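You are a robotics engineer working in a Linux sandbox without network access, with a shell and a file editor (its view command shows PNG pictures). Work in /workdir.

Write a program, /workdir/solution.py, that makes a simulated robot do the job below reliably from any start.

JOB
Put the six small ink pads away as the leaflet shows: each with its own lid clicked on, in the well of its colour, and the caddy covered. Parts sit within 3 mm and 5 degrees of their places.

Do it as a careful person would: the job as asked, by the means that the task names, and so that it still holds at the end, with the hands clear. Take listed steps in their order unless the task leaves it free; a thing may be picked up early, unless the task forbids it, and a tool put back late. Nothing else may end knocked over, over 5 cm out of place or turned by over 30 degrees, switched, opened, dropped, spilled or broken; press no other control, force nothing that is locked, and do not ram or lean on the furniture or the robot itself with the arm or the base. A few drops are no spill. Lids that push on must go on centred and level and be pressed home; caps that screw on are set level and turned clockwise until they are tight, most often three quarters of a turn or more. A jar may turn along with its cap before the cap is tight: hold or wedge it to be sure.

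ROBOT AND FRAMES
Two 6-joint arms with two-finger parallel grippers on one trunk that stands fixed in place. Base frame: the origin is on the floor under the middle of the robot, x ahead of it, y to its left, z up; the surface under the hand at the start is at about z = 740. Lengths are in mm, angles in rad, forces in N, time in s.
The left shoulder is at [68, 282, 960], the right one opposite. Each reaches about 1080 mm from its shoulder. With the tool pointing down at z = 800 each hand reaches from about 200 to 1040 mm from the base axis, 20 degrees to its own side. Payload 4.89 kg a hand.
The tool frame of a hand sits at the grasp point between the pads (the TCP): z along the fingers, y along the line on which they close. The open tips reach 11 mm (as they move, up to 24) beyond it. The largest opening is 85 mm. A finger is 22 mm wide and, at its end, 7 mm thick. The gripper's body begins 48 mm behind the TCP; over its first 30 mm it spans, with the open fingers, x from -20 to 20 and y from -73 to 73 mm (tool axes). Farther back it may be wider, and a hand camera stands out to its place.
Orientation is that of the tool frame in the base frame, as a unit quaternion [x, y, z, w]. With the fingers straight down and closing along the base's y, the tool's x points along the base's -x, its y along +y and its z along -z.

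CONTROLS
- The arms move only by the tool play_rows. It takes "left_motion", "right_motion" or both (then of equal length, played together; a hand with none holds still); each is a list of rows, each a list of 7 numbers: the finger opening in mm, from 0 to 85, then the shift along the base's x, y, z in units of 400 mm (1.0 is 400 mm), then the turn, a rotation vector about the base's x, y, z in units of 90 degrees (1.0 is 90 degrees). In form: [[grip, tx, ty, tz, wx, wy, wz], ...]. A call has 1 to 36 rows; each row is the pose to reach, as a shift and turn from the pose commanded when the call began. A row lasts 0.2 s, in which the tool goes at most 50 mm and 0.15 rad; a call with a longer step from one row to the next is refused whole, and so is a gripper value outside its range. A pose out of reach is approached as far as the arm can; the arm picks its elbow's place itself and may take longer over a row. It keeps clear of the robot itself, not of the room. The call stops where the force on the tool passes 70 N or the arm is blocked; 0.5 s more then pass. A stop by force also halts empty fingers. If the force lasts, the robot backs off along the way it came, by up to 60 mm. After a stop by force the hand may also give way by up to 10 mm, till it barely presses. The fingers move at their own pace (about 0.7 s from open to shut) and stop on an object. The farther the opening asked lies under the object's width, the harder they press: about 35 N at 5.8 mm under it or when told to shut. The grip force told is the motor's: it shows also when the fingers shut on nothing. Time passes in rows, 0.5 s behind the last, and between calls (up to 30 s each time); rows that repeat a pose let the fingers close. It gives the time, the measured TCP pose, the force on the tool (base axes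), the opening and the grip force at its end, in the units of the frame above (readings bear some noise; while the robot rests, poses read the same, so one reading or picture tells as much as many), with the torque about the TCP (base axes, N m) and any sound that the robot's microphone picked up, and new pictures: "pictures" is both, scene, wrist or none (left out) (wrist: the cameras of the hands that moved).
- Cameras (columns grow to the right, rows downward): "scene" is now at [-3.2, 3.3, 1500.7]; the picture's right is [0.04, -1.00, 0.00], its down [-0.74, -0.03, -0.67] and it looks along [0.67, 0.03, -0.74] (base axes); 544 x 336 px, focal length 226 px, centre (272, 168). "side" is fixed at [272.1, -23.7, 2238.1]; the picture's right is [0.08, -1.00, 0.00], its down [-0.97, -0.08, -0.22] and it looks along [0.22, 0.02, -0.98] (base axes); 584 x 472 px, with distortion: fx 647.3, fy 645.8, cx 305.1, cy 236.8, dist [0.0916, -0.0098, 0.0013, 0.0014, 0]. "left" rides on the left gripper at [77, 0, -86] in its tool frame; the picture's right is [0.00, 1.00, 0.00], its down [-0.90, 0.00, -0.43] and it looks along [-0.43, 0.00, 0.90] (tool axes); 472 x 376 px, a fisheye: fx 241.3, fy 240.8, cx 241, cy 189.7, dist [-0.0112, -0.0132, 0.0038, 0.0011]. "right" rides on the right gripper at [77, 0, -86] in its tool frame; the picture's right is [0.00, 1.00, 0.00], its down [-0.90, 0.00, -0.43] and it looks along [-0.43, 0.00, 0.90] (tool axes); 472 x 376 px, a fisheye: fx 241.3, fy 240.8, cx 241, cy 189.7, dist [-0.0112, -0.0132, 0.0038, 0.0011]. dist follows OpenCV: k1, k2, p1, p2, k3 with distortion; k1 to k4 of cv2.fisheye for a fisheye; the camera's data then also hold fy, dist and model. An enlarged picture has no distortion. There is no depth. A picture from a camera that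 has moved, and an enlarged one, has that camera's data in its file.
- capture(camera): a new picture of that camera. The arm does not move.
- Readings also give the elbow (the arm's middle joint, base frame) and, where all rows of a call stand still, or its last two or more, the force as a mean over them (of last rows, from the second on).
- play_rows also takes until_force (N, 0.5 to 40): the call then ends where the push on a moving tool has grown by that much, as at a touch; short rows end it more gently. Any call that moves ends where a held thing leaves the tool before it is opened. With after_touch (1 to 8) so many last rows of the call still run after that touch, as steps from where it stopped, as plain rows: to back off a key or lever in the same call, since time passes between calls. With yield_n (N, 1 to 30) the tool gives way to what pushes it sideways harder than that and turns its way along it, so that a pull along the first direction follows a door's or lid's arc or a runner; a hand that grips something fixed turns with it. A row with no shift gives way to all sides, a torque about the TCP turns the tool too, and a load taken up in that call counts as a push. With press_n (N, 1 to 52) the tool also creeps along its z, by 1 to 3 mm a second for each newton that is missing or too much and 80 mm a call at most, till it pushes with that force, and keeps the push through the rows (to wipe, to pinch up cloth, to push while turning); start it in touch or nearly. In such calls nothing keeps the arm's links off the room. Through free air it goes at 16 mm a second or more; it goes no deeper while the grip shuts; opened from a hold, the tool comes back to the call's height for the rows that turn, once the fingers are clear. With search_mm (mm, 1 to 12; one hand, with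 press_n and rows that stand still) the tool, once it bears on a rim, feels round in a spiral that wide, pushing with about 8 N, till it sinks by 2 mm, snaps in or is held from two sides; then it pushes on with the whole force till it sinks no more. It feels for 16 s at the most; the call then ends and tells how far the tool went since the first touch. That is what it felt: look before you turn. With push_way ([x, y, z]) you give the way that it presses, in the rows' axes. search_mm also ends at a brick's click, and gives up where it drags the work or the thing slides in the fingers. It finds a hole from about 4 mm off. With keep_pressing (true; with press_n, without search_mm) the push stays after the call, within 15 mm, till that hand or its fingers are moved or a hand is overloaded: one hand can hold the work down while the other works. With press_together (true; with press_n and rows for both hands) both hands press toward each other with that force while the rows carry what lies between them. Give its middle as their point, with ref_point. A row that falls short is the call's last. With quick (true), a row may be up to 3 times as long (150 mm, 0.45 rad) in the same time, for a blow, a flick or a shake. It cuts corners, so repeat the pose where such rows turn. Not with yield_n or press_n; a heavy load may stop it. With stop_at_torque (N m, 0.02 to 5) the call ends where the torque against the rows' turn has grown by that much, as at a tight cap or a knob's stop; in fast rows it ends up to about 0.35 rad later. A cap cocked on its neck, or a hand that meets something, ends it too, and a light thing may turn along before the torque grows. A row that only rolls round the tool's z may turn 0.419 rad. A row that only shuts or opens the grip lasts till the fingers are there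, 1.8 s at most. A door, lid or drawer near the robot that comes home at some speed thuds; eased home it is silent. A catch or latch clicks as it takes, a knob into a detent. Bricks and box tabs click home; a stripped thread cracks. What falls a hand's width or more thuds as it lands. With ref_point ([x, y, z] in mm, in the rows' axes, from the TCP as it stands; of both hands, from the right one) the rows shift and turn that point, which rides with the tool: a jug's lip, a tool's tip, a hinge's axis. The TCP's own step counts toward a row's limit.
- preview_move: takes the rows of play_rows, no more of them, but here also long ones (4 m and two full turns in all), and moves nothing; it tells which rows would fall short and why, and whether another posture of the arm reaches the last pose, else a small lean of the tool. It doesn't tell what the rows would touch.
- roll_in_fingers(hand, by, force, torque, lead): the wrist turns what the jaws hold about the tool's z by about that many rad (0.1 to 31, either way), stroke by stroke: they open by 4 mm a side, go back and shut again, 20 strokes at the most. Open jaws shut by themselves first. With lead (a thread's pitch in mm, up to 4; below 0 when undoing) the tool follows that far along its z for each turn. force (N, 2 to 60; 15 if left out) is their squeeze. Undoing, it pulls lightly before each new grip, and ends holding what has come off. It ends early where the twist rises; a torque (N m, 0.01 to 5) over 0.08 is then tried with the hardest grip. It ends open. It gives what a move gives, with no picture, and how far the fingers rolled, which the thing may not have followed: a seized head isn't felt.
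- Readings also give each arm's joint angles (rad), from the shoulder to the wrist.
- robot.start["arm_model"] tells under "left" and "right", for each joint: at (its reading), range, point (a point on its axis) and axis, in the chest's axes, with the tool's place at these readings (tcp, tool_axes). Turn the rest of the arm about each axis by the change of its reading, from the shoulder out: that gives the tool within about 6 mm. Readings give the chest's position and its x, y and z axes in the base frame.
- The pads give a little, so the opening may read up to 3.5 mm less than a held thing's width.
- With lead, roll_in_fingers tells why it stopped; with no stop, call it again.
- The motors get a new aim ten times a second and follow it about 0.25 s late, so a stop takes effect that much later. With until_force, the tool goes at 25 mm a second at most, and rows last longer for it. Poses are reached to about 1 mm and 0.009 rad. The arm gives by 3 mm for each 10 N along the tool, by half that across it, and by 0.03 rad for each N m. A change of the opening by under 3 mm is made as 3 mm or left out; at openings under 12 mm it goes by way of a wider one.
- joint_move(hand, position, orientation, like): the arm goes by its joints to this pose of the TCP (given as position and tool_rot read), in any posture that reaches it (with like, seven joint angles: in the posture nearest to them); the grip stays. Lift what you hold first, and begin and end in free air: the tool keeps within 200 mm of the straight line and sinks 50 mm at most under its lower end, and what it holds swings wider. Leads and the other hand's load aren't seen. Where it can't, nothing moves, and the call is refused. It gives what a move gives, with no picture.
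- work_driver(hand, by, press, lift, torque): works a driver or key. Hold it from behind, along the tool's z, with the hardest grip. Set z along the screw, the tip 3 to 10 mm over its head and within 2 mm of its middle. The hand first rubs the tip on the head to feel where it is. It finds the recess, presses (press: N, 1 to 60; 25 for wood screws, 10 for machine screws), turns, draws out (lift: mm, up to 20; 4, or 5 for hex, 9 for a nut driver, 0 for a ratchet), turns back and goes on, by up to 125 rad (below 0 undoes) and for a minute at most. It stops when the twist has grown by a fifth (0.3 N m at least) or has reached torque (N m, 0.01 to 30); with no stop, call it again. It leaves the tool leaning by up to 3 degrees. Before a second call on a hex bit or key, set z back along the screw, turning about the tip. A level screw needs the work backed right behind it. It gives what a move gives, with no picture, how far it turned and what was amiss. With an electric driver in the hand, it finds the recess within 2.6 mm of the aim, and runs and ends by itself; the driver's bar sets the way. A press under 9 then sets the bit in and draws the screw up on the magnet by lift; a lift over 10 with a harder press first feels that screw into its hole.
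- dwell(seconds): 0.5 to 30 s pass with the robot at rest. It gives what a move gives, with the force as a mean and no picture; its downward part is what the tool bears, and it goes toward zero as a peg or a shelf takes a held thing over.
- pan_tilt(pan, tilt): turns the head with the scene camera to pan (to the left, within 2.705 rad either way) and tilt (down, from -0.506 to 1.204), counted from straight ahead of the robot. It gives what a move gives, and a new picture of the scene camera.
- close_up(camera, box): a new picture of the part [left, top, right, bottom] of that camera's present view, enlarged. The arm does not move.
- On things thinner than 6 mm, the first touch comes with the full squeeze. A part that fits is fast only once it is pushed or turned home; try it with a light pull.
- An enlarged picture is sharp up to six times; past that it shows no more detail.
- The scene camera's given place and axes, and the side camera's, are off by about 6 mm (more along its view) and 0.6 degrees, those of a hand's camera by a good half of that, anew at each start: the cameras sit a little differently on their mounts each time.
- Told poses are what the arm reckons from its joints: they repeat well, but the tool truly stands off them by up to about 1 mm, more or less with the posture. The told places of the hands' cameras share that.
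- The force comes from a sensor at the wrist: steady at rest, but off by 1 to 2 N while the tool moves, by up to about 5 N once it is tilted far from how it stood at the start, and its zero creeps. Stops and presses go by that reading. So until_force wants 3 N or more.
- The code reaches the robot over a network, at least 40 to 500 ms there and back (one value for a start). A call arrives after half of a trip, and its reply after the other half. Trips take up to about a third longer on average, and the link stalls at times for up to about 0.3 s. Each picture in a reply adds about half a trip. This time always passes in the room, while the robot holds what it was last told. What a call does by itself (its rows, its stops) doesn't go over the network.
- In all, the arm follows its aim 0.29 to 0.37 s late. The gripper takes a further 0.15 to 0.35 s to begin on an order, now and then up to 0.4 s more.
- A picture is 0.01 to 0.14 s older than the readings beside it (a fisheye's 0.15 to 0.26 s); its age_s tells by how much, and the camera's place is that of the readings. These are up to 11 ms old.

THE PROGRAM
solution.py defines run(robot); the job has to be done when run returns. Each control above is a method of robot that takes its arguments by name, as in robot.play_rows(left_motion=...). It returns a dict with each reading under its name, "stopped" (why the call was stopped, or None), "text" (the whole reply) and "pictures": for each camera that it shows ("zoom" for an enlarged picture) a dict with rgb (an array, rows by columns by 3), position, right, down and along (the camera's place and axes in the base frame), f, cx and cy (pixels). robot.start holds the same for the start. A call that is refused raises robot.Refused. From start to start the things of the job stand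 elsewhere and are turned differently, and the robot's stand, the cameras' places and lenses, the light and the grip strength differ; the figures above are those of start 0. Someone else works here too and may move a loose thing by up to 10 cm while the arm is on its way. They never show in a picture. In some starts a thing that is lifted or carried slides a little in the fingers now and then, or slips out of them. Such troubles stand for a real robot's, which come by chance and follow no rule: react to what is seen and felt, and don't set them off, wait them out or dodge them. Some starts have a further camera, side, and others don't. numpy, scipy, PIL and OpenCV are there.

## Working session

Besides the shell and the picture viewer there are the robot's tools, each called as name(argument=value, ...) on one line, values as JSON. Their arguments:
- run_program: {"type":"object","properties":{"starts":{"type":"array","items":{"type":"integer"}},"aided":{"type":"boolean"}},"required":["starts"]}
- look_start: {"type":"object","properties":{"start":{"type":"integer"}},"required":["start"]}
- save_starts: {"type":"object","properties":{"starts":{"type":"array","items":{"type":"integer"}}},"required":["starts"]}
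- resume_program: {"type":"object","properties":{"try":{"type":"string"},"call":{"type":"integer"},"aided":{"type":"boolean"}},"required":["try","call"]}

Start 0 reads:
time_s: 0.0
left_position: [608.2, 318.2, 1099.5]
left_tool_rot: [0.0, 1.0, 0.0, 0.0]
left_force: [0.0, 0.0, 0.0]
left_ft_torque: [0.0, 0.0, 0.0]
left_opening: 85.3
left_finger_force: 0.0
left_joint angles: [-0.059, 0.12, 0.0, 1.553, 1.674, 1.571, -0.059]
left_elbow: [111.2, 416.1, 1382.1]
right_position: [529.0, -185.1, 1010.3]
right_tool_rot: [0.0, 1.0, 0.0, 0.0]
right_force: [0.0, 0.0, 0.0]
right_ft_torque: [0.0, 0.0, 0.0]
right_opening: 85.3
right_finger_force: 0.0
right_joint angles: [0.206, 0.089, 0.0, 1.822, 1.911, 1.571, 0.206]
right_elbow: [94.9, -405.0, 1382.9]
chest position: [-0.1, 0.1, 960.0]
chest axes: [[1.0, 0.0, 0.0], [0.0, 1.0, 0.0], [0.0, 0.0, 1.0]]
head pan, tilt: [0.038, 0.834]
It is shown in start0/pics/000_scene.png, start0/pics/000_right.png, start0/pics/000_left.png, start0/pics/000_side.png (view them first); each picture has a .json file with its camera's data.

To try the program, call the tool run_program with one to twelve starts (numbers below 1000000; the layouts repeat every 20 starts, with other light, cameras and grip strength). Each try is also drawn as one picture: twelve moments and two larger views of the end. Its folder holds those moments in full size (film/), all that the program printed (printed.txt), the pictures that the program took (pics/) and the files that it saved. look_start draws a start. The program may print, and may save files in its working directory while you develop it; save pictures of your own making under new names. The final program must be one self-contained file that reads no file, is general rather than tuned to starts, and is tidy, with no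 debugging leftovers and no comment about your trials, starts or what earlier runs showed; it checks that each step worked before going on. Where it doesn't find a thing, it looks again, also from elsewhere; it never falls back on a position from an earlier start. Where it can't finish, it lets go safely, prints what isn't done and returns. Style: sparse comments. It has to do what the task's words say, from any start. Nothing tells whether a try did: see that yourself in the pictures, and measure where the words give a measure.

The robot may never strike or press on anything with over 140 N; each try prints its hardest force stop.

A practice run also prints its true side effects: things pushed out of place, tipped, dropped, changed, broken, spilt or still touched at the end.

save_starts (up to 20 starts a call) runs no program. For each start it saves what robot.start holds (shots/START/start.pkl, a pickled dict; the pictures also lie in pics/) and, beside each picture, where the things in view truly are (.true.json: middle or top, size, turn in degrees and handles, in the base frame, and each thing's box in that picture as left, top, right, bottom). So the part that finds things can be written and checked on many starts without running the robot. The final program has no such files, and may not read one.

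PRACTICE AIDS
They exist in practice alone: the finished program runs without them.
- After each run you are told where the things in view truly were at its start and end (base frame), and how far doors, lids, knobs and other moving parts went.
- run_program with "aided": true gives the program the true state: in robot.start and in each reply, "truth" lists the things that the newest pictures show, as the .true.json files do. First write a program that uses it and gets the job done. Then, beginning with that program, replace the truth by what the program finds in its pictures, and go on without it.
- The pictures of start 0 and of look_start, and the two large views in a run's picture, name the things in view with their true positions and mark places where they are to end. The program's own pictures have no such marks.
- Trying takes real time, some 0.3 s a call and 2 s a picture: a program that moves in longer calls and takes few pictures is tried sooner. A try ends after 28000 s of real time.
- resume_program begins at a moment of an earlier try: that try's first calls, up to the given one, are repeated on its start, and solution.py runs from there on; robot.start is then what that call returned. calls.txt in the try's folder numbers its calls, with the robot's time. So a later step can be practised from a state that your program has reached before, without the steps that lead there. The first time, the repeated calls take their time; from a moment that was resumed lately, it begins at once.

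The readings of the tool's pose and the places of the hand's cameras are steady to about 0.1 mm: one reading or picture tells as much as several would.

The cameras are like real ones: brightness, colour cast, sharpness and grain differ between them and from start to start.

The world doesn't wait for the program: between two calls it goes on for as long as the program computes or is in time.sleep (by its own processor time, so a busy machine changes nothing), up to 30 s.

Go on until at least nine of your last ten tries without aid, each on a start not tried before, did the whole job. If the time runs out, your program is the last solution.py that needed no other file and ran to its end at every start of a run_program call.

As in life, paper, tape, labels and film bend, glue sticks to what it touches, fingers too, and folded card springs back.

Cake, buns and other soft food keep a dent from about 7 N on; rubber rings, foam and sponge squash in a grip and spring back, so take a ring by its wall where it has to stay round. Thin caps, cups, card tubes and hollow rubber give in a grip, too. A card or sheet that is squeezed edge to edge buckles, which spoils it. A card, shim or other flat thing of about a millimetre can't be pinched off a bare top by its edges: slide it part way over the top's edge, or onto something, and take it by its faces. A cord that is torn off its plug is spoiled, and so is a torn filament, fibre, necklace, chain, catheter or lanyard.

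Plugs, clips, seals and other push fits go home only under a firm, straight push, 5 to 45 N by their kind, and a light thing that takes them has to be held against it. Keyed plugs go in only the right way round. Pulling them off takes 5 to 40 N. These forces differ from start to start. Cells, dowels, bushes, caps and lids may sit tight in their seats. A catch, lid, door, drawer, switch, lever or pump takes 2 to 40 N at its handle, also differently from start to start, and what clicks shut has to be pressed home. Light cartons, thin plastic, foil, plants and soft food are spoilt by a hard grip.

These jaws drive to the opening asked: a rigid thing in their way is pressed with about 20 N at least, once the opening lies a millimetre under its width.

```bash
cd /workdir; ls -laR . | head -50; for f in start0/pics/*.json; do echo $f; cat $f; echo; done; nproc; python3 -c "import cv2, numpy, scipy; print(cv2.__version__, numpy.__version__, scipy.__version__)"
```

```text
.:
total 16
drwxr-xr-x  4 agent agent 4096 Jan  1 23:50 .
drwxr-xr-x 22 root  root  4096 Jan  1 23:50 ..
drwxr-xr-x  2 agent agent 4096 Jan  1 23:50 pics
drwxr-xr-x  3 agent agent 4096 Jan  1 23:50 start0

./pics:
total 8
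drwxr-xr-x 2 agent agent 4096 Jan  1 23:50 .
drwxr-xr-x 4 agent agent 4096 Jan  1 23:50 ..

./start0:
total 12
drwxr-xr-x 3 agent agent 4096 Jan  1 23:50 .
drwxr-xr-x 4 agent agent 4096 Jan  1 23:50 ..
drwxr-xr-x 2 agent agent 4096 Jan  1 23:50 pics

./start0/pics:
total 1288
drwxr-xr-x 2 agent agent   4096 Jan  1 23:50 .
drwxr-xr-x 3 agent agent   4096 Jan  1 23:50 ..
-rw-r--r-- 1 agent agent    272 Jan  1  1970 000_left.json
-rw-r--r-- 1 agent agent 288829 Jan  1  1970 000_left.png
-rw-r--r-- 1 agent agent    271 Jan  1  1970 000_right.json
-rw-r--r-- 1 agent agent 236019 Jan  1  1970 000_right.png
-rw-r--r-- 1 agent agent    192 Jan  1  1970 000_scene.json
-rw-r--r-- 1 agent agent 324942 Jan  1  1970 000_scene.png
-rw-r--r-- 1 agent agent    274 Jan  1  1970 000_side.json
-rw-r--r-- 1 agent agent 435284 Jan  1  1970 000_side.png
start0/pics/000_left.json
{"position": [531.2, 318.7, 1185.5], "right": [0.0004, 1.0, -0.0006], "down": [0.9031, -0.0002, 0.4294], "along": [0.4294, -0.0007, -0.9031], "f": 241.3, "cx": 241.0, "cy": 189.7, "fy": 240.8, "dist": [-0.0112, -0.0132, 0.0038, 0.0011], "model": "fisheye", "age_s": 0.199}
start0/pics/000_right.json
{"position": [451.3, -186.1, 1095.8], "right": [0.0003, 1.0, -0.0001], "down": [0.9033, -0.0002, 0.429], "along": [0.429, -0.0002, -0.9033], "f": 241.3, "cx": 241.0, "cy": 189.7, "fy": 240.8, "dist": [-0.0112, -0.0132, 0.0038, 0.0011], "model": "fisheye", "age_s": 0.167}
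start0/pics/000_scene.json
{"position": [-3.2, 3.3, 1500.7], "right": [0.0391, -0.9992, 0.0], "down": [-0.7408, -0.029, -0.6711], "along": [0.6706, 0.0262, -0.7414], "f": 226.0, "cx": 272.0, "cy": 168.0, "age_s": 0.106}
start0/pics/000_side.json
{"position": [272.1, -23.7, 2238.1], "right": [0.0783, -0.9969, 0.0], "down": [-0.9726, -0.0764, -0.2198], "along": [0.2191, 0.0172, -0.9756], "f": 647.3, "cx": 305.1, "cy": 236.8, "fy": 645.8, "dist": [0.0916, -0.0098, 0.0013, 0.0014, 0], "model": "radial", "age_s": 0.101}
2
4.12.0 2.3.5 1.16.1
```

View /workdir/start0/pics/000_scene.png

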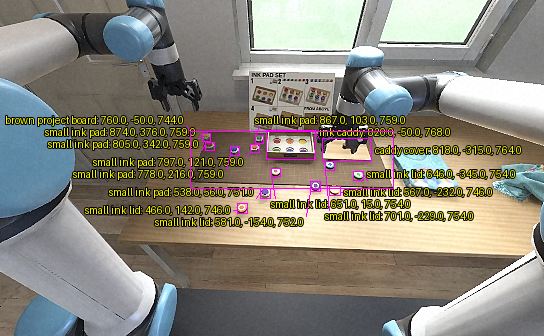

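View /workdir/start0/pics/000_right.png

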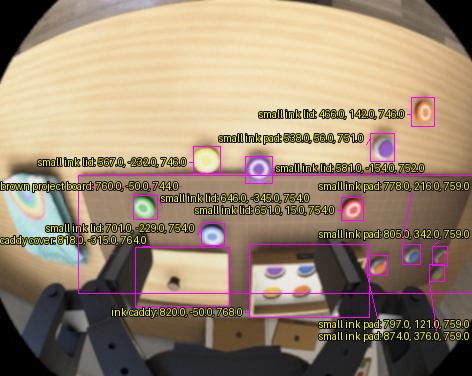

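View /workdir/start0/pics/000_left.png

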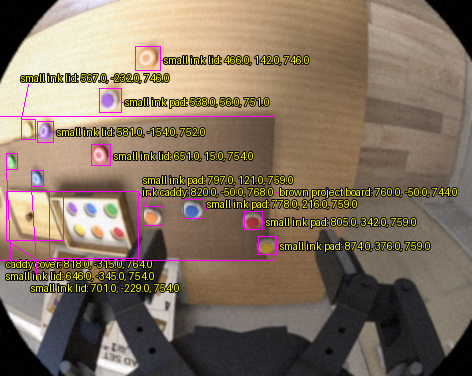

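View /workdir/start0/pics/000_side.png

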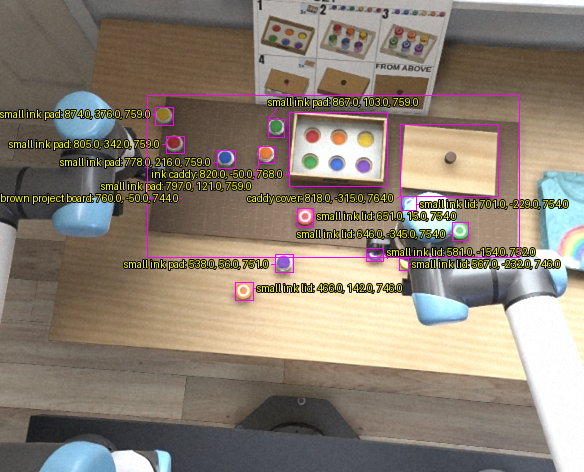

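save_starts(starts=[0,1,2,3,4,5,6,7,8,9,10,11,12,13,14,15,16,17,18,19])

```text
shots/0: start.pkl, pics/000_scene.true.json, pics/000_right.true.json, pics/000_left.true.json, pics/000_side.true.json
shots/1: start.pkl, pics/000_scene.true.json, pics/000_right.true.json, pics/000_left.true.json, pics/000_side.true.json
shots/2: start.pkl, pics/000_scene.true.json, pics/000_right.true.json, pics/000_left.true.json, pics/000_side.true.json
shots/3: start.pkl, pics/000_scene.true.json, pics/000_right.true.json, pics/000_left.true.json, pics/000_side.true.json
shots/4: start.pkl, pics/000_scene.true.json, pics/000_right.true.json, pics/000_left.true.json, pics/000_side.true.json
shots/5: start.pkl, pics/000_scene.true.json, pics/000_right.true.json, pics/000_left.true.json, pics/000_side.true.json
shots/6: start.pkl, pics/000_scene.true.json, pics/000_right.true.json, pics/000_left.true.json, pics/000_side.true.json
shots/7: start.pkl, pics/000_scene.true.json, pics/000_right.true.json, pics/000_left.true.json, pics/000_side.true.json
shots/8: start.pkl, pics/000_scene.true.json, pics/000_right.true.json, pics/000_left.true.json, pics/000_side.true.json
shots/9: start.pkl, pics/000_scene.true.json, pics/000_right.true.json, pics/000_left.true.json, pics/000_side.true.json
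shots/10: start.pkl, pics/000_scene.true.json, pics/000_right.true.json, pics/000_left.true.json, pics/000_side.true.json
shots/11: start.pkl, pics/000_scene.true.json, pics/000_right.true.json, pics/000_left.true.json, pics/000_side.true.json
shots/12: start.pkl, pics/000_scene.true.json, pics/000_right.true.json, pics/000_left.true.json, pics/000_side.true.json
shots/13: start.pkl, pics/000_scene.true.json, pics/000_right.true.json, pics/000_left.true.json, pics/000_side.true.json
shots/14: start.pkl, pics/000_scene.true.json, pics/000_right.true.json, pics/000_left.true.json, pics/000_side.true.json
shots/15: start.pkl, pics/000_scene.true.json, pics/000_right.true.json, pics/000_left.true.json, pics/000_side.true.json
shots/16: start.pkl, pics/000_scene.true.json, pics/000_right.true.json, pics/000_left.true.json, pics/000_side.true.json
shots/17: start.pkl, pics/000_scene.true.json, pics/000_right.true.json, pics/000_left.true.json, pics/000_side.true.json
shots/18: start.pkl, pics/000_scene.true.json, pics/000_right.true.json, pics/000_left.true.json, pics/000_side.true.json
shots/19: start.pkl, pics/000_scene.true.json, pics/000_right.true.json, pics/000_left.true.json, pics/000_side.true.json
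```

```bash
cd /workdir; ls -R shots/0; cat shots/0/pics/000_scene.true.json; echo; python3 -c "
import pickle
s=pickle.load(open('shots/0/start.pkl','rb'))
for k,v in s.items():
    if k=='pictures':
        for c,p in v.items(): print(c,{a:(b if a!='rgb' else b.shape) for a,b in p.items()})
    else: print(k,repr(v))
"
```

```text
shots/0:
pics
start.pkl

shots/0/pics:
000_left.json
000_left.png
000_left.true.json
000_right.json
000_right.png
000_right.true.json
000_scene.json
000_scene.png
000_scene.true.json
000_side.json
000_side.png
000_side.true.json
{"time_s": 0.0, "things": [{"name": "ink caddy", "centre": [820.0, -50.0, 768.0], "size": [220.0, 158.0, 41.0], "yaw": -90.0, "tilt": 0, "foot_top_z": [748.0, 789.0], "box": [266, 130, 315, 159]}, {"name": "small ink pad", "centre": [805.0, 342.0, 759.0], "size": [40.0, 40.0, 23.0], "yaw": -120.0, "tilt": 0, "foot_top_z": [748.0, 771.0], "box": [205, 142, 214, 150]}, {"name": "small ink pad", "centre": [797.0, 121.0, 759.0], "size": [40.0, 40.0, 23.0], "yaw": -155.0, "tilt": 0, "foot_top_z": [748.0, 771.0], "box": [250, 144, 259, 152]}, {"name": "small ink pad", "centre": [874.0, 376.0, 759.0], "size": [40.0, 40.0, 23.0], "yaw": 149.0, "tilt": 0, "foot_top_z": [748.0, 771.0], "box": [202, 133, 210, 141]}, {"name": "small ink pad", "centre": [867.0, 103.0, 759.0], "size": [40.0, 40.0, 23.0], "yaw": -71.0, "tilt": 0, "foot_top_z": [748.0, 771.0], "box": [255, 135, 263, 143]}, {"name": "small ink pad", "centre": [778.0, 216.0, 759.0], "size": [40.0, 40.0, 23.0], "yaw": 7.0, "tilt": 0, "foot_top_z": [748.0, 771.0], "box": [230, 146, 239, 155]}, {"name": "small ink pad", "centre": [538.0, 56.0, 751.0], "size": [40.0, 40.0, 23.0], "yaw": 30.0, "tilt": 0, "foot_top_z": [740.0, 763.0], "box": [260, 188, 270, 198]}, {"name":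 "caddy cover", "centre": [818.0, -315.0, 764.0], "size": [220.0, 158.0, 32.0], "yaw": 89.0, "tilt": 0, "foot_top_z": [748.0, 780.0], "box": [322, 138, 371, 161]}, {"name": "small ink lid", "centre": [651.0, 15.0, 754.0], "size": [40.0, 40.0, 12.0], "yaw": -43.0, "tilt": 0, "foot_top_z": [748.0, 760.0], "box": [271, 168, 280, 176]}, {"name": "small ink lid", "centre": [466.0, 142.0, 746.0], "size": [40.0, 40.0, 12.0], "yaw": -11.0, "tilt": 0, "foot_top_z": [740.0, 752.0], "box": [237, 203, 247, 213]}, {"name": "small ink lid", "centre": [567.0, -232.0, 746.0], "size": [40.0, 40.0, 12.0], "yaw": -39.0, "tilt": 0, "foot_top_z": [740.0, 752.0], "box": [329, 186, 340, 195]}, {"name": "small ink lid", "centre": [646.0, -345.0, 754.0], "size": [40.0, 40.0, 12.0], "yaw": 163.0, "tilt": 0, "foot_top_z": [748.0, 760.0], "box": [353, 171, 363, 180]}, {"name": "small ink lid", "centre": [701.0, -229.0, 754.0], "size": [40.0, 40.0, 12.0], "yaw": 1.0, "tilt": 0, "foot_top_z": [748.0, 760.0], "box": [325, 161, 334, 170]}, {"name": "small ink lid", "centre": [581.0, -154.0, 752.0], "size": [40.0, 40.0, 12.0], "yaw": -164.0, "tilt": 17, "foot_top_z": [739.0, 765.0], "box": [310, 181, 320, 191]}, {"name": "brown project board", "centre": [760.0, -50.0, 744.0], "size": [860.0, 340.0, 8.0], "yaw": -90.0, "tilt": 0, "foot_top_z": [740.0, 748.0], "box": [190, 131, 393, 188]}]}
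stopped None
text 'time_s: 0.0\nleft_position: [608.2, 318.2, 1099.5]\nleft_tool_rot: [0.0, 1.0, 0.0, 0.0]\nleft_force: [0.0, 0.0, 0.0]\nleft_ft_torque: [0.0, 0.0, 0.0]\nleft_opening: 85.3\nleft_finger_force: 0.0\nleft_joint angles: [-0.059, 0.12, 0.0, 1.553, 1.674, 1.571, -0.059]\nleft_elbow: [111.2, 416.1, 1382.1]\nright_position: [529.0, -185.1, 1010.3]\nright_tool_rot: [0.0, 1.0, 0.0, 0.0]\nright_force: [0.0, 0.0, 0.0]\nright_ft_torque: [0.0, 0.0, 0.0]\nright_opening: 85.3\nright_finger_force: 0.0\nright_joint angles: [0.206, 0.089, 0.0, 1.822, 1.911, 1.571, 0.206]\nright_elbow: [94.9, -405.0, 1382.9]\nchest position: [-0.1, 0.1, 960.0]\nchest axes: [[1.0, 0.0, 0.0], [0.0, 1.0, 0.0], [0.0, 0.0, 1.0]]\nhead pan, tilt: [0.038, 0.834]'
time_s 0.0
left_position [608.2, 318.2, 1099.5]
left_tool_rot [0.0, 1.0, 0.0, 0.0]
left_force [0.0, 0.0, 0.0]
left_ft_torque [0.0, 0.0, 0.0]
left_opening 85.3
left_finger_force 0.0
left_joint angles [-0.059, 0.12, 0.0, 1.553, 1.674, 1.571, -0.059]
left_elbow [111.2, 416.1, 1382.1]
right_position [529.0, -185.1, 1010.3]
right_tool_rot [0.0, 1.0, 0.0, 0.0]
right_force [0.0, 0.0, 0.0]
right_ft_torque [0.0, 0.0, 0.0]
right_opening 85.3
right_finger_force 0.0
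right_joint angles [0.206, 0.089, 0.0, 1.822, 1.911, 1.571, 0.206]
right_elbow [94.9, -405.0, 1382.9]
chest position [-0.1, 0.1, 960.0]
chest axes [[1.0, 0.0, 0.0], [0.0, 1.0, 0.0], [0.0, 0.0, 1.0]]
head pan, tilt [0.038, 0.834]
scene {'position': array([  -3.2,    3.3, 1500.7]), 'right': array([ 0.0391, -0.9992,  0.    ]), 'down': array([-0.7408, -0.029 , -0.6711]), 'along': array([ 0.6706,  0.0262, -0.7414]), 'f': 226.0, 'cx': 272.0, 'cy': 168.0, 'age_s': 0.106, 'rgb': (336, 544, 3)}
right {'position': array([ 451.3, -186.1, 1095.8]), 'right': array([ 3.e-04,  1.e+00, -1.e-04]), 'down': array([ 9.033e-01, -2.000e-04,  4.290e-01]), 'along': array([ 4.290e-01, -2.000e-04, -9.033e-01]), 'f': 241.3, 'cx': 241.0, 'cy': 189.7, 'fy': 240.8, 'dist': array([-0.0112, -0.0132,  0.0038,  0.0011]), 'model': 'fisheye', 'age_s': 0.167, 'rgb': (376, 472, 3)}
left {'position': array([ 531.2,  318.7, 1185.5]), 'right': array([ 4.e-04,  1.e+00, -6.e-04]), 'down': array([ 9.031e-01, -2.000e-04,  4.294e-01]), 'along': array([ 4.294e-01, -7.000e-04, -9.031e-01]), 'f': 241.3, 'cx': 241.0, 'cy': 189.7, 'fy': 240.8, 'dist': array([-0.0112, -0.0132,  0.0038,  0.0011]), 'model': 'fisheye', 'age_s': 0.199, 'rgb': (376, 472, 3)}
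side {'position': array([ 272.1,  -23.7, 2238.1]), 'right': array([ 0.0783, -0.9969,  0.    ]), 'down': array([-0.9726, -0.0764, -0.2198]), 'along': array([ 0.2191,  0.0172, -0.9756]), 'f': 647.3, 'cx': 305.1, 'cy': 236.8, 'fy': 645.8, 'dist': array([ 0.0916, -0.0098,  0.0013,  0.0014,  0.    ]), 'model': 'radial', 'age_s': 0.101, 'rgb': (472, 584, 3)}
arm_model {'left': {'at': [-0.05969, 0.1206, 0.0, 1.55369, 1.67464, 1.5701, -0.05952], 'range': [[-2.96706, 2.96706], [-1.65806, 1.95477], [0.0, 0.0], [0.03491, 2.86234], [-1.15192, 4.76475], [-2.96706, 2.96706], [-3.05433, 3.05433]], 'point': [[60.0, 420.0, 0.0], [68.2, 282.2, 0.0], [68.2, 282.2, 0.0], [111.5, 416.1, 421.9], [500.7, 439.3, 381.4], [508.2, 312.5, 381.4], [608.1, 318.4, 281.5]], 'axis': [[0.0, 0.0, -1.0], [-0.0596, 0.9982, 0.0], [0.0, 0.0, 0.0], [-0.0596, 0.9982, 0.0], [0.0596, -0.9982, 0.0], [0.9982, 0.0596, 0.0003], [-0.0004, 0.0006, 1.0]], 'slides': [False, False, False, False, False, False, False], 'tcp': [608.2, 318.3, 139.4], 'tool_axes': [[-1.0, -0.0001, -0.0004], [-0.0001, 1.0, -0.0006], [0.0004, -0.0006, -1.0]]}, 'right': {'at': [0.20612, 0.08884, 0.0, 1.82282, 1.91166, 1.5708, 0.20595], 'range': [[-2.96706, 2.96706], [-1.65806, 1.95477], [0.0, 0.0], [0.03491, 2.86234], [-1.15192, 4.76475], [-2.96706, 2.96706], [-3.05433, 3.05433]], 'point': [[60.0, -420.0, 0.0], [31.8, -284.9, 0.0], [31.8, -284.9, 0.0], [95.5, -405.4, 423.3], [457.1, -329.8, 292.3], [431.1, -205.5, 292.3], [529.0, -185.1, 192.3]], 'axis': [[0.0, 0.0, 1.0], [-0.2046, 0.9788, 0.0], [0.0, 0.0, 0.0], [-0.2046, 0.9788, 0.0], [0.2046, -0.9788, 0.0], [-0.9788, -0.2046, 0.0], [0.0, 0.0001, -1.0]], 'slides': [False, False, False, False, False, False, False], 'tcp': [529.0, -185.1, 50.2], 'tool_axes': [[-1.0, -0.0001, 0.0], [-0.0001, 1.0, 0.0001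], [0.0, 0.0001, -1.0]]}}
```

```bash
cd /workdir; python3 -c "
import pickle,cv2,numpy as np
ims=[]
for i in range(20):
    s=pickle.load(open(f'shots/{i}/start.pkl','rb'))
    p=s['pictures']
    print(i,list(p),p['scene']['rgb'].shape,p['scene']['f'],p['scene']['position'],p['left']['rgb'].shape,p['left']['f'],p['left'].get('model'),s['left_position'],s['right_position'])
    im=cv2.resize(p['scene']['rgb'],(544,336))[:,:,::-1].copy()
    cv2.putText(im,str(i),(5,25),0,1,(0,0,255),2)
    ims.append(im)
for k in range(2):
    a=ims[k*12:k*12+12]
    while len(a)%3: a.append(np.zeros_like(a[0]))
    cv2.imwrite(f'/tmp/m{k}.png',np.vstack([np.hstack(a[j:j+3]) for j in range(0,len(a),3)]))
"
```

```text
0 ['scene', 'right', 'left', 'side'] (336, 544, 3) 226.0 [  -3.2    3.3 1500.7] (376, 472, 3) 241.3 fisheye [608.2, 318.2, 1099.5] [529.0, -185.1, 1010.3]
1 ['scene', 'right', 'left', 'side'] (336, 544, 3) 262.6 [-9.0000e-01  6.2000e+00  1.5047e+03] (376, 472, 3) 241.3 fisheye [621.0, 351.5, 1077.5] [549.1, -110.7, 1017.4]
2 ['scene', 'right', 'left', 'side'] (336, 544, 3) 265.8 [-5.5000e+00  5.0000e-01  1.4973e+03] (376, 472, 3) 241.3 fisheye [601.2, 275.2, 1005.4] [605.9, -211.1, 1057.4]
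3 ['scene', 'right', 'left', 'side'] (336, 544, 3) 220.7 [-1.9000e+00  6.0000e-01  1.5027e+03] (376, 472, 3) 241.3 fisheye [574.2, 307.5, 1037.8] [537.6, -158.1, 1047.3]
4 ['scene', 'right', 'left', 'side'] (336, 544, 3) 246.9 [  -1.6   -2.6 1503.2] (376, 472, 3) 241.3 fisheye [645.8, 277.8, 1035.4] [592.8, -310.3, 1062.4]
5 ['scene', 'right', 'left', 'side'] (336, 544, 3) 257.3 [  -3.7   15.8 1502.1] (376, 472, 3) 241.3 fisheye [571.0, 414.0, 1048.3] [558.4, -50.0, 1019.4]
6 ['scene', 'right', 'left', 'side'] (336, 544, 3) 213.2 [  -7.9   -2.9 1494.1] (376, 472, 3) 241.3 fisheye [472.1, 365.6, 1019.7] [541.1, -143.8, 1033.9]
7 ['scene', 'right', 'left', 'side'] (336, 544, 3) 221.1 [  -5.4    6.1 1497.6] (376, 472, 3) 241.3 fisheye [583.9, 452.6, 1004.8] [576.7, -193.7, 1007.8]
8 ['scene', 'right', 'left', 'side'] (336, 544, 3) 223.8 [-2.300e+00  1.000e+00  1.502e+03] (376, 472, 3) 241.3 fisheye [589.9, 295.1, 1049.4] [696.1, -303.4, 1012.3]
9 ['scene', 'right', 'left', 'side'] (336, 544, 3) 252.9 [  -4.5    4.5 1498.9] (376, 472, 3) 241.3 fisheye [704.8, 353.1, 1042.6] [529.9, -182.4, 1070.9]
10 ['scene', 'right', 'left', 'side'] (336, 544, 3) 259.8 [  -2.3   -5.2 1502.3] (376, 472, 3) 241.3 fisheye [538.0, 292.6, 1087.8] [518.4, -214.5, 1021.9]
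11 ['scene', 'right', 'left', 'side'] (336, 544, 3) 273.6 [  -5.1   17.  1500.4] (376, 472, 3) 241.3 fisheye [450.2, 390.1, 1035.1] [548.1, -117.2, 1036.2]
12 ['scene', 'right', 'left', 'side'] (336, 544, 3) 279.1 [-5.0000e-01  4.1000e+00  1.5052e+03] (376, 472, 3) 241.3 fisheye [543.8, 351.7, 1031.8] [607.0, -202.3, 1017.2]
13 ['scene', 'right', 'left', 'side'] (336, 544, 3) 233.3 [-2.8000e+00 -5.0000e-01  1.5013e+03] (376, 472, 3) 241.3 fisheye [634.5, 326.1, 1097.9] [650.7, -317.4, 1014.6]
14 ['scene', 'right', 'left', 'side'] (336, 544, 3) 256.2 [-3.1000e+00  4.0000e-01  1.5007e+03] (376, 472, 3) 241.3 fisheye [695.1, 249.5, 1008.6] [705.4, -305.3, 1021.7]
15 ['scene', 'right', 'left', 'side'] (336, 544, 3) 244.7 [-2.0000e-01  7.1000e+00  1.5054e+03] (376, 472, 3) 241.3 fisheye [632.4, 379.8, 1098.6] [551.4, -101.2, 1063.9]
16 ['scene', 'right', 'left', 'side'] (336, 544, 3) 253.7 [  -5.9   12.9 1498.1] (376, 472, 3) 241.3 fisheye [571.0, 542.5, 1096.2] [557.0, -61.8, 1100.8]
17 ['scene', 'right', 'left', 'side'] (336, 544, 3) 246.5 [  -2.9   -5.9 1501.4] (376, 472, 3) 241.3 fisheye [624.7, 332.4, 1006.7] [519.4, -210.6, 1099.1]
18 ['scene', 'right', 'left', 'side'] (336, 544, 3) 245.4 [  -3.7   -8.1 1500.6] (376, 472, 3) 241.3 fisheye [684.8, 316.2, 1026.2] [668.0, -278.8, 1031.5]
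19 ['scene', 'right', 'left', 'side'] (336, 544, 3) 201.9 [  -2.1   -6.  1502.7] (376, 472, 3) 241.3 fisheye [641.4, 295.2, 1030.2] [624.4, -177.3, 1033.2]
```

View /tmp/m0.png

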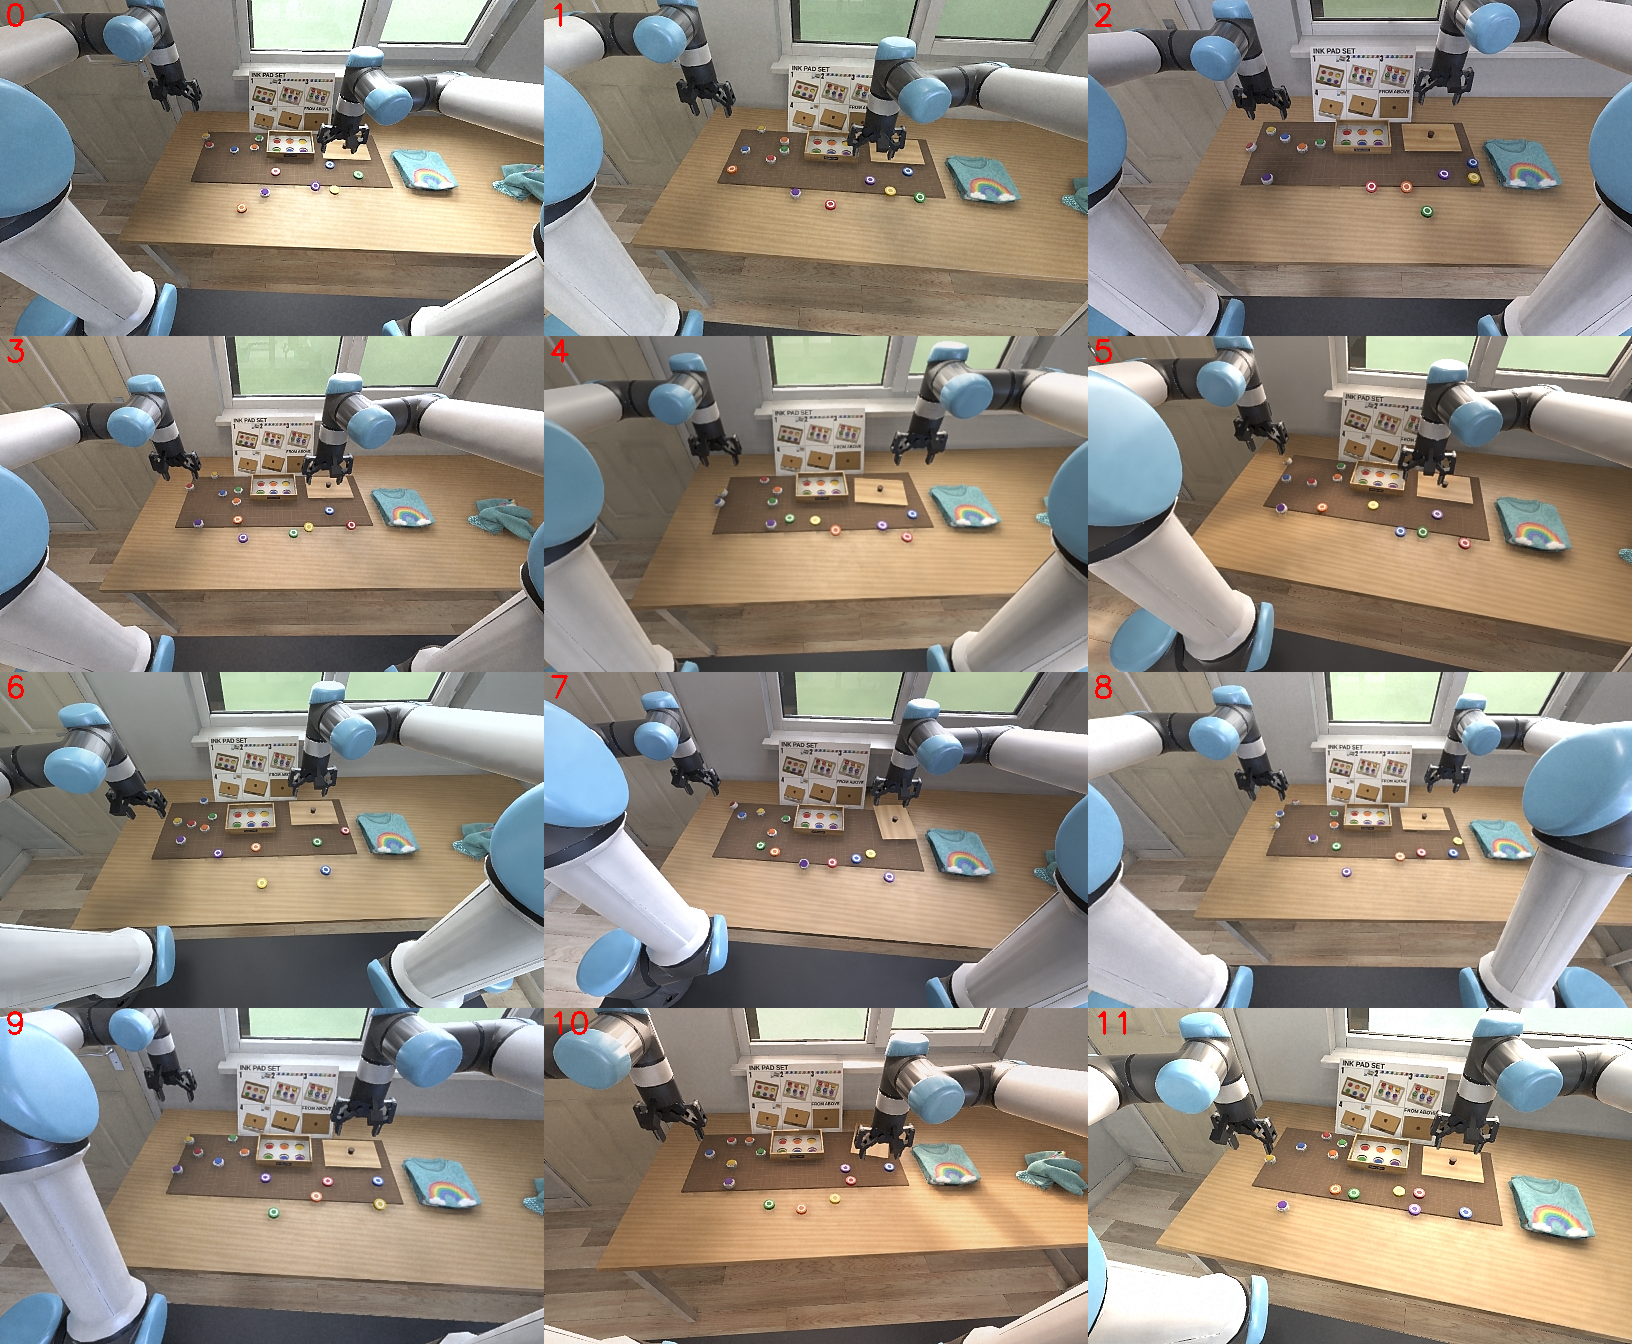

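```bash
cd /workdir; python3 -c "
import json,glob
for i in range(20):
    seen={}
    for f in glob.glob(f'shots/{i}/pics/*.true.json'):
        for t in json.load(open(f))['things']:
            seen[(t['name'],tuple(t['centre']))]=t
    print('---',i)
    out={}
    for k,t in sorted(seen.items()):
        s=','.join(str(int(x)) for x in t['centre'])
        if 'small' not in t['name']: s+=f' sz{[int(x) for x in t[\"size\"]]} yaw{t[\"yaw\"]}'
        if t['tilt']: s+=f' TILT{t[\"tilt\"]}'
        out.setdefault(t['name'],[]).append(s)
    for k,v in out.items(): print('  ',k,len(v),' | '.join(v))
"
```

```text
--- 0
   brown project board 1 760,-50,744 sz[860, 340, 8] yaw-90.0
   caddy cover 1 818,-315,764 sz[220, 158, 32] yaw89.0
   ink caddy 1 820,-50,768 sz[220, 158, 41] yaw-90.0
   small ink lid 6 466,142,746 | 567,-232,746 | 581,-154,752 TILT17 | 646,-345,754 | 651,15,754 | 701,-229,754
   small ink pad 6 538,56,751 | 778,216,759 | 797,121,759 | 805,342,759 | 867,103,759 | 874,376,759
--- 1
   brown project board 1 810,0,744 sz[860, 340, 8] yaw-90.0
   caddy cover 1 880,-275,764 sz[220, 158, 32] yaw-90.0
   ink caddy 1 870,0,768 sz[220, 158, 41] yaw-90.0
   small ink lid 6 572,-7,746 | 629,-331,751 TILT16 | 646,-225,754 | 695,-155,754 | 705,389,754 | 755,-308,754
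   small ink pad 6 608,123,751 | 772,246,759 | 820,366,759 | 833,200,759 | 896,210,759 | 970,329,759
--- 2
   brown project board 1 710,0,744 sz[860, 340, 8] yaw-90.0
   caddy cover 1 780,-275,764 sz[220, 158, 32] yaw-90.0
   ink caddy 1 770,0,768 sz[220, 158, 41] yaw-90.0
   small ink lid 6 438,-213,746 | 531,-155,751 TILT17 | 531,-34,752 TILT17 | 571,-396,754 | 586,-294,754 | 642,-411,754
   small ink pad 6 558,334,759 | 710,233,759 | 716,437,757 TILT22 | 736,165,759 | 765,310,759 | 807,377,759
--- 3
   brown project board 1 761,-1,744 sz[860, 340, 8] yaw-90.0
   caddy cover 1 832,-275,764 sz[220, 158, 32] yaw-90.0
   ink caddy 1 822,0,768 sz[220, 158, 41] yaw-90.0
   small ink lid 6 531,128,746 | 554,-83,746 | 581,-149,751 TILT16 | 589,-332,753 TILT23 | 621,158,754 | 671,-253,754
   small ink pad 6 599,325,759 | 727,173,759 | 783,247,759 | 806,174,759 | 835,422,759 | 930,312,759
--- 4
   brown project board 1 760,-50,744 sz[860, 340, 8] yaw-90.0
   caddy cover 1 793,-308,764 sz[220, 158, 32] yaw83.0
   folded teal t-shirt 1 696,-632,771 sz[215, 244, 21] yaw-89.0
   ink caddy 1 820,-50,768 sz[220, 158, 41] yaw-90.0
   small ink lid 6 545,-360,746 | 583,-94,752 TILT18 | 597,-276,754 | 632,-18,754 | 647,84,754 | 650,-410,754
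   small ink pad 6 616,154,759 | 738,159,759 | 747,387,758 TILT23 | 809,144,759 | 810,387,757 TILT22 | 881,209,759
--- 5
   brown project board 1 763,97,744 sz[860, 340, 8] yaw-90.0
   caddy cover 1 831,-179,764 sz[220, 158, 32] yaw-90.0
   ink caddy 1 823,96,768 sz[220, 158, 41] yaw-90.0
   small ink lid 6 560,-243,746 | 569,-18,746 | 579,-97,751 TILT14 | 623,291,754 | 670,-148,754 | 671,98,754
   small ink pad 6 587,444,757 TILT19 | 749,373,759 | 754,489,759 | 797,274,759 | 871,532,758 TILT23 | 875,276,759
--- 6
   brown project board 1 660,50,744 sz[860, 340, 8] yaw-90.0
   caddy cover 1 730,-225,764 sz[220, 158, 32] yaw-90.0
   ink caddy 1 689,72,768 sz[220, 158, 41] yaw-89.0
   small ink lid 6 365,24,746 | 414,-231,746 | 503,205,754 | 529,48,754 | 548,-217,754 | 608,-355,754
   small ink pad 6 574,372,759 | 639,279,759 | 666,343,759 | 686,412,759 | 711,255,759 | 822,312,759
--- 7
   brown project board 1 660,50,744 sz[860, 340, 8] yaw-90.0
   caddy cover 1 749,-297,764 sz[220, 158, 32] yaw-174.0
   folded teal t-shirt 1 595,-532,771 sz[215, 244, 21] yaw-89.0
   ink caddy 1 720,50,768 sz[220, 158, 41] yaw-90.0
   small ink lid 6 450,-237,746 | 493,-16,754 | 521,-113,754 | 528,223,754 | 549,-172,754 | 556,290,754
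   small ink pad 6 478,95,756 TILT17 | 628,255,759 | 718,208,759 | 724,419,759 | 756,336,759 | 797,486,758 TILT23
--- 8
   brown project board 1 755,-38,744 sz[860, 340, 8] yaw-91.0
   caddy cover 1 822,-314,764 sz[220, 158, 32] yaw-91.0
   folded teal t-shirt 1 696,-632,771 sz[215, 244, 21] yaw-89.0
   ink caddy 1 815,-39,768 sz[220, 158, 41] yaw-91.0
   small ink lid 6 509,48,746 | 584,-171,754 | 606,-400,754 | 607,-265,754 | 635,98,754 | 675,-438,754
   small ink pad 6 676,203,759 | 762,118,759 | 763,398,758 TILT23 | 836,390,759 | 842,125,759 | 938,337,757 TILT19
--- 9
   brown project board 1 710,0,744 sz[860, 340, 8] yaw-90.0
   caddy cover 1 780,-275,764 sz[220, 158, 32] yaw-90.0
   ink caddy 1 770,0,768 sz[220, 158, 41] yaw-90.0
   small ink lid 6 478,29,746 | 529,-341,751 TILT16 | 548,-120,754 | 621,-167,754 | 627,68,754 | 633,-356,754
   small ink pad 6 646,415,759 | 695,261,759 | 746,357,759 | 755,164,759 | 820,415,759 | 841,226,759
--- 10
   caddy cover 1 910,-316,764 sz[220, 158, 32] yaw164.0
   ink caddy 1 877,16,768 sz[220, 158, 41] yaw-91.0
   small ink lid 6 551,5,746 | 576,119,746 | 589,-118,746 | 666,-188,754 | 731,-354,754 | 733,-176,754
   small ink pad 6 675,273,759 | 777,280,759 | 840,169,759 | 843,380,759 | 920,224,759 | 923,303,759
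--- 11
   brown project board 1 710,100,744 sz[860, 340, 8] yaw-90.0
   caddy cover 1 780,-175,764 sz[220, 158, 32] yaw-90.0
   ink caddy 1 770,100,768 sz[220, 158, 41] yaw-90.0
   small ink lid 6 541,-51,754 | 559,-214,754 | 567,159,754 | 572,226,754 | 606,7,754 | 612,-62,754
   small ink pad 6 472,381,751 | 666,510,759 | 737,279,759 | 755,415,759 | 805,258,759 | 838,334,759
--- 12
   brown project board 1 810,50,744 sz[860, 340, 8] yaw-90.0
   caddy cover 1 880,-225,764 sz[220, 158, 32] yaw-90.0
   folded teal t-shirt 1 745,-532,771 sz[215, 244, 21] yaw-89.0
   ink caddy 1 870,50,768 sz[220, 158, 41] yaw-90.0
   small ink lid 6 630,-204,751 TILT16 | 635,185,753 TILT20 | 649,-84,754 | 678,102,754 | 747,-9,754 | 750,-126,754
   small ink pad 6 587,334,751 | 764,315,759 | 801,233,759 | 857,363,759 | 912,205,759 | 937,391,759
--- 13
   brown project board 1 760,-50,744 sz[860, 340, 8] yaw-90.0
   caddy cover 1 830,-325,764 sz[220, 158, 32] yaw-90.0
   folded teal t-shirt 1 696,-632,771 sz[215, 244, 21] yaw-89.0
   ink caddy 1 820,-50,768 sz[220, 158, 41] yaw-90.0
   small ink lid 6 531,-318,746 | 598,-174,754 | 612,-51,754 | 623,-433,754 | 645,116,754 | 689,-425,754
   small ink pad 6 698,-41,759 | 718,370,759 | 736,107,759 | 790,366,759 | 819,135,759 | 834,235,759
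--- 14
   brown project board 1 750,-49,744 sz[860, 340, 8] yaw-89.0
   caddy cover 1 771,-318,764 sz[220, 158, 32] yaw-170.0
   folded teal t-shirt 1 696,-632,771 sz[215, 244, 21] yaw-89.0
   ink caddy 1 810,-48,768 sz[220, 158, 41] yaw-89.0
   small ink lid 6 536,-27,746 | 541,122,746 | 577,-260,752 TILT20 | 597,-372,754 | 611,-132,754 | 623,215,754
   small ink pad 6 487,190,751 | 710,212,759 | 742,106,759 | 787,333,759 | 811,169,759 | 897,208,759
--- 15
   brown project board 1 813,54,744 sz[860, 340, 8] yaw-91.0
   caddy cover 1 880,-221,764 sz[220, 158, 32] yaw-91.0
   ink caddy 1 873,54,768 sz[220, 158, 41] yaw-91.0
   small ink lid 6 634,-91,752 TILT18 | 635,36,752 TILT18 | 648,-297,754 | 660,-217,754 | 732,369,754 | 754,-101,754
   small ink pad 6 736,289,759 | 798,473,759 | 803,274,759 | 846,375,759 | 862,479,759 | 893,223,759
--- 16
   brown project board 1 710,100,744 sz[860, 340, 8] yaw-90.0
   caddy cover 1 780,-175,764 sz[220, 158, 32] yaw-90.0
   ink caddy 1 770,100,768 sz[220, 158, 41] yaw-90.0
   small ink lid 6 448,-48,746 | 525,375,751 TILT14 | 540,-292,754 | 594,-163,754 | 623,-250,754 | 639,233,754
   small ink pad 6 556,174,759 | 714,278,759 | 725,411,759 | 787,286,759 | 863,387,759 | 864,473,759
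--- 17
   brown project board 1 760,-100,744 sz[860, 340, 8] yaw-90.0
   caddy cover 1 822,-410,764 sz[220, 158, 32] yaw93.0
   ink caddy 1 820,-100,768 sz[220, 158, 41] yaw-90.0
   small ink lid 6 521,-64,746 | 584,140,752 TILT20 | 587,-128,753 TILT23 | 596,-352,754 | 603,-237,754 | 703,100,754
   small ink pad 6 615,71,759 | 728,326,759 | 775,93,759 | 795,-251,759 | 814,307,759 | 937,318,757 TILT22
--- 18
   brown project board 1 760,-50,744 sz[860, 340, 8] yaw-90.0
   caddy cover 1 850,-406,764 sz[220, 158, 32] yaw-2.0
   folded teal t-shirt 1 695,-632,771 sz[215, 244, 21] yaw-89.0
   ink caddy 1 811,-74,768 sz[220, 158, 41] yaw94.0
   small ink lid 6 465,-202,746 | 544,88,746 | 615,137,754 | 620,-369,754 | 633,-218,754 | 647,-74,754
   small ink pad 6 630,56,759 | 712,232,759 | 730,145,759 | 804,325,759 | 864,166,759 | 884,359,759
--- 19
   brown project board 1 760,-50,744 sz[860, 340, 8] yaw-90.0
   caddy cover 1 830,-325,764 sz[220, 158, 32] yaw-90.0
   ink caddy 1 820,-50,768 sz[220, 158, 41] yaw-90.0
   small ink lid 6 517,-163,746 | 566,211,746 | 590,-192,754 | 639,84,754 | 686,-295,754 | 701,-442,754
   small ink pad 6 612,319,759 | 728,194,759 | 793,248,759 | 804,102,759 | 870,130,759 | 884,257,759
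```

```bash
cd /workdir; cat > solution.py <<'EOF'
import numpy as np, cv2
def sv(n,r,k='zoom'):
    p=r['pictures'][k]
    print(n,{a:(b if a!='rgb' else b.shape) for a,b in p.items()})
    cv2.imwrite(n+'.png',p['rgb'][:,:,::-1])
def run(robot):
    print(robot.start.get('truth'))
    r=robot.close_up(camera='scene',box=[245,68,340,135]); sv('z_leaf',r)
    print(r['text'])
    r=robot.close_up(camera='side',box=[250,0,455,115]); sv('z_leaf_side',r)
    r=robot.close_up(camera='side',box=[280,105,400,195]); sv('z_caddy_side',r)
    r=robot.close_up(camera='scene',box=[230,160,320,220]); sv('z_pads',r)
    r=robot.close_up(camera='right',box=[170,130,290,250]); sv('z_r',r)
    r=robot.close_up(camera='left',box=[140,160,290,270]); sv('z_l',r)
    r=robot.close_up(camera='left',box=[0,0,472,376]); sv('z_l2',r)
    r=robot.close_up(camera='scene',box=[0,0,544,336]); sv('z_s2',r)
    r=robot.dwell(seconds=0.5); print(r)
EOF
```

```text
(no output)
```

run_program(starts=[0], aided=true)

```text
start 0: the program ran to its end; ended at 4 s after 9 calls; force stops 0; side effects: none; picture: runs/002_start0/film.png
truly, at the start (base frame, mm): ink caddy middle [820.0, -50.0, 768.0], turned -90.0 degrees; small ink pad middle [805.0, 342.0, 759.0], turned -120.0 degrees; small ink pad middle [797.0, 121.0, 759.0], turned -155.0 degrees; small ink pad middle [874.0, 376.0, 759.0], turned 149.0 degrees; small ink pad middle [867.0, 103.0, 759.0], turned -71.0 degrees; small ink pad middle [778.0, 216.0, 759.0], turned 7.0 degrees; small ink pad middle [538.0, 56.0, 751.0], turned 30.0 degrees; caddy cover middle [818.0, -315.0, 764.0], turned 89.0 degrees; small ink lid middle [651.0, 15.0, 754.0], turned -43.0 degrees; small ink lid middle [466.0, 142.0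, 746.0], turned -11.0 degrees; small ink lid middle [567.0, -232.0, 746.0], turned -39.0 degrees; small ink lid middle [646.0, -345.0, 754.0], turned 163.0 degrees; small ink lid middle [701.0, -229.0, 754.0], turned 1.0 degrees; small ink lid middle [581.0, -154.0, 752.0], turned -164.0 degrees; brown project board middle [760.0, -50.0, 744.0], turned -90.0 degrees
truly, at the end (base frame, mm): ink caddy middle [820.0, -50.0, 768.0], turned -90.0 degrees; small ink pad middle [805.0, 342.0, 759.0], turned -120.0 degrees; small ink pad middle [797.0, 121.0, 759.0], turned -155.0 degrees; small ink pad middle [874.0, 376.0, 759.0], turned 149.0 degrees; small ink pad middle [867.0, 103.0, 759.0], turned -71.0 degrees; small ink pad middle [778.0, 216.0, 759.0], turned 7.0 degrees; small ink pad middle [538.0, 56.0, 751.0], turned 30.0 degrees; caddy cover middle [818.0, -315.0, 764.0], turned 89.0 degrees; small ink lid middle [651.0, 15.0, 754.0], turned -43.0 degrees; small ink lid middle [466.0, 142.0, 746.0], turned -11.0 degrees; small ink lid middle [567.0, -232.0, 746.0], turned -39.0 degrees; small ink lid middle [646.0, -345.0, 754.0], turned 163.0 degrees; small ink lid middle [701.0, -229.0, 754.0], turned 1.0 degrees; small ink lid middle [581.0, -154.0, 752.0], turned -164.0 degrees; brown project board middle [760.0, -50.0, 744.0], turned -90.0 degrees
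que': [0.0, 0.0, 0.0], 'right_opening': 85.3, 'right_finger_force': 0.1, 'right_joint angles': [0.206, 0.089, 0.0, 1.822, 1.911, 1.571, 0.206], 'right_elbow': [94.9, -405.0, 1382.9], 'chest position': [-0.1, 0.1, 960.0], 'chest axes': [[1.0, 0.0, 0.0], [0.0, 1.0, 0.0], [0.0, 0.0, 1.0]], 'head pan, tilt': [0.038, 0.834], 'truth': [{'name': 'ink caddy', 'centre': [820.0, -50.0, 768.0], 'size': [220.0, 158.0, 41.0], 'yaw': -90.0, 'tilt': 0, 'foot_top_z': [748.0, 789.0]}, {'name': 'small ink pad', 'centre': [805.0, 342.0, 759.0], 'size': [40.0, 40.0, 23.0], 'yaw': -120.0, 'tilt': 0, 'foot_top_z': [748.0, 771.0]}, {'name': 'small ink pad', 'centre': [797.0, 121.0, 759.0], 'size': [40.0, 40.0, 23.0], 'yaw': -155.0, 'tilt': 0, 'foot_top_z': [748.0, 771.0]}, {'name': 'small ink pad', 'centre': [874.0, 376.0, 759.0], 'size': [40.0, 40.0, 23.0], 'yaw': 149.0, 'tilt': 0, 'foot_top_z': [748.0, 771.0]}, {'name': 'small ink pad', 'centre': [867.0, 103.0, 759.0], 'size': [40.0, 40.0, 23.0], 'yaw': -71.0, 'tilt': 0, 'foot_top_z': [748.0, 771.0]}, {'name': 'small ink pad', 'centre': [778.0, 216.0, 759.0], 'size': [40.0, 40.0, 23.0], 'yaw': 7.0, 'tilt': 0, 'foot_top_z': [748.0, 771.0]}, {'name': 'small ink pad', 'centre': [538.0, 56.0, 751.0], 'size': [40.0, 40.0, 23.0], 'yaw': 30.0, 'tilt': 0, 'foot_top_z': [740.0, 763.0]}, {'name': 'caddy cover', 'centre': [818.0, -315.0, 764.0], 'size': [220.0, 158.0, 32.0], 'yaw': 89.0, 'tilt': 0, 'foot_top_z': [748.0, 780.0]}, {'name': 'small ink lid', 'centre': [651.0, 15.0, 754.0], 'size': [40.0, 40.0, 12.0], 'yaw': -43.0, 'tilt': 0, 'foot_top_z': [748.0, 760.0]}, {'name': 'small ink lid', 'centre': [466.0, 142.0, 746.0], 'size': [40.0, 40.0, 12.0], 'yaw': -11.0, 'tilt': 0, 'foot_top_z': [740.0, 752.0]}, {'name': 'small ink lid', 'centre': [567.0,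 -232.0, 746.0], 'size': [40.0, 40.0, 12.0], 'yaw': -39.0, 'tilt': 0, 'foot_top_z': [740.0, 752.0]}, {'name': 'small ink lid', 'centre': [646.0, -345.0, 754.0], 'size': [40.0, 40.0, 12.0], 'yaw': 163.0, 'tilt': 0, 'foot_top_z': [748.0, 760.0]}, {'name': 'small ink lid', 'centre': [701.0, -229.0, 754.0], 'size': [40.0, 40.0, 12.0], 'yaw': 1.0, 'tilt': 0, 'foot_top_z': [748.0, 760.0]}, {'name': 'small ink lid', 'centre': [581.0, -154.0, 752.0], 'size': [40.0, 40.0, 12.0], 'yaw': -164.0, 'tilt': 17, 'foot_top_z': [739.0, 765.0]}, {'name': 'brown project board', 'centre': [760.0, -50.0, 744.0], 'size': [860.0, 340.0, 8.0], 'yaw': -90.0, 'tilt': 0, 'foot_top_z': [740.0, 748.0]}], 'pictures': {}}
```

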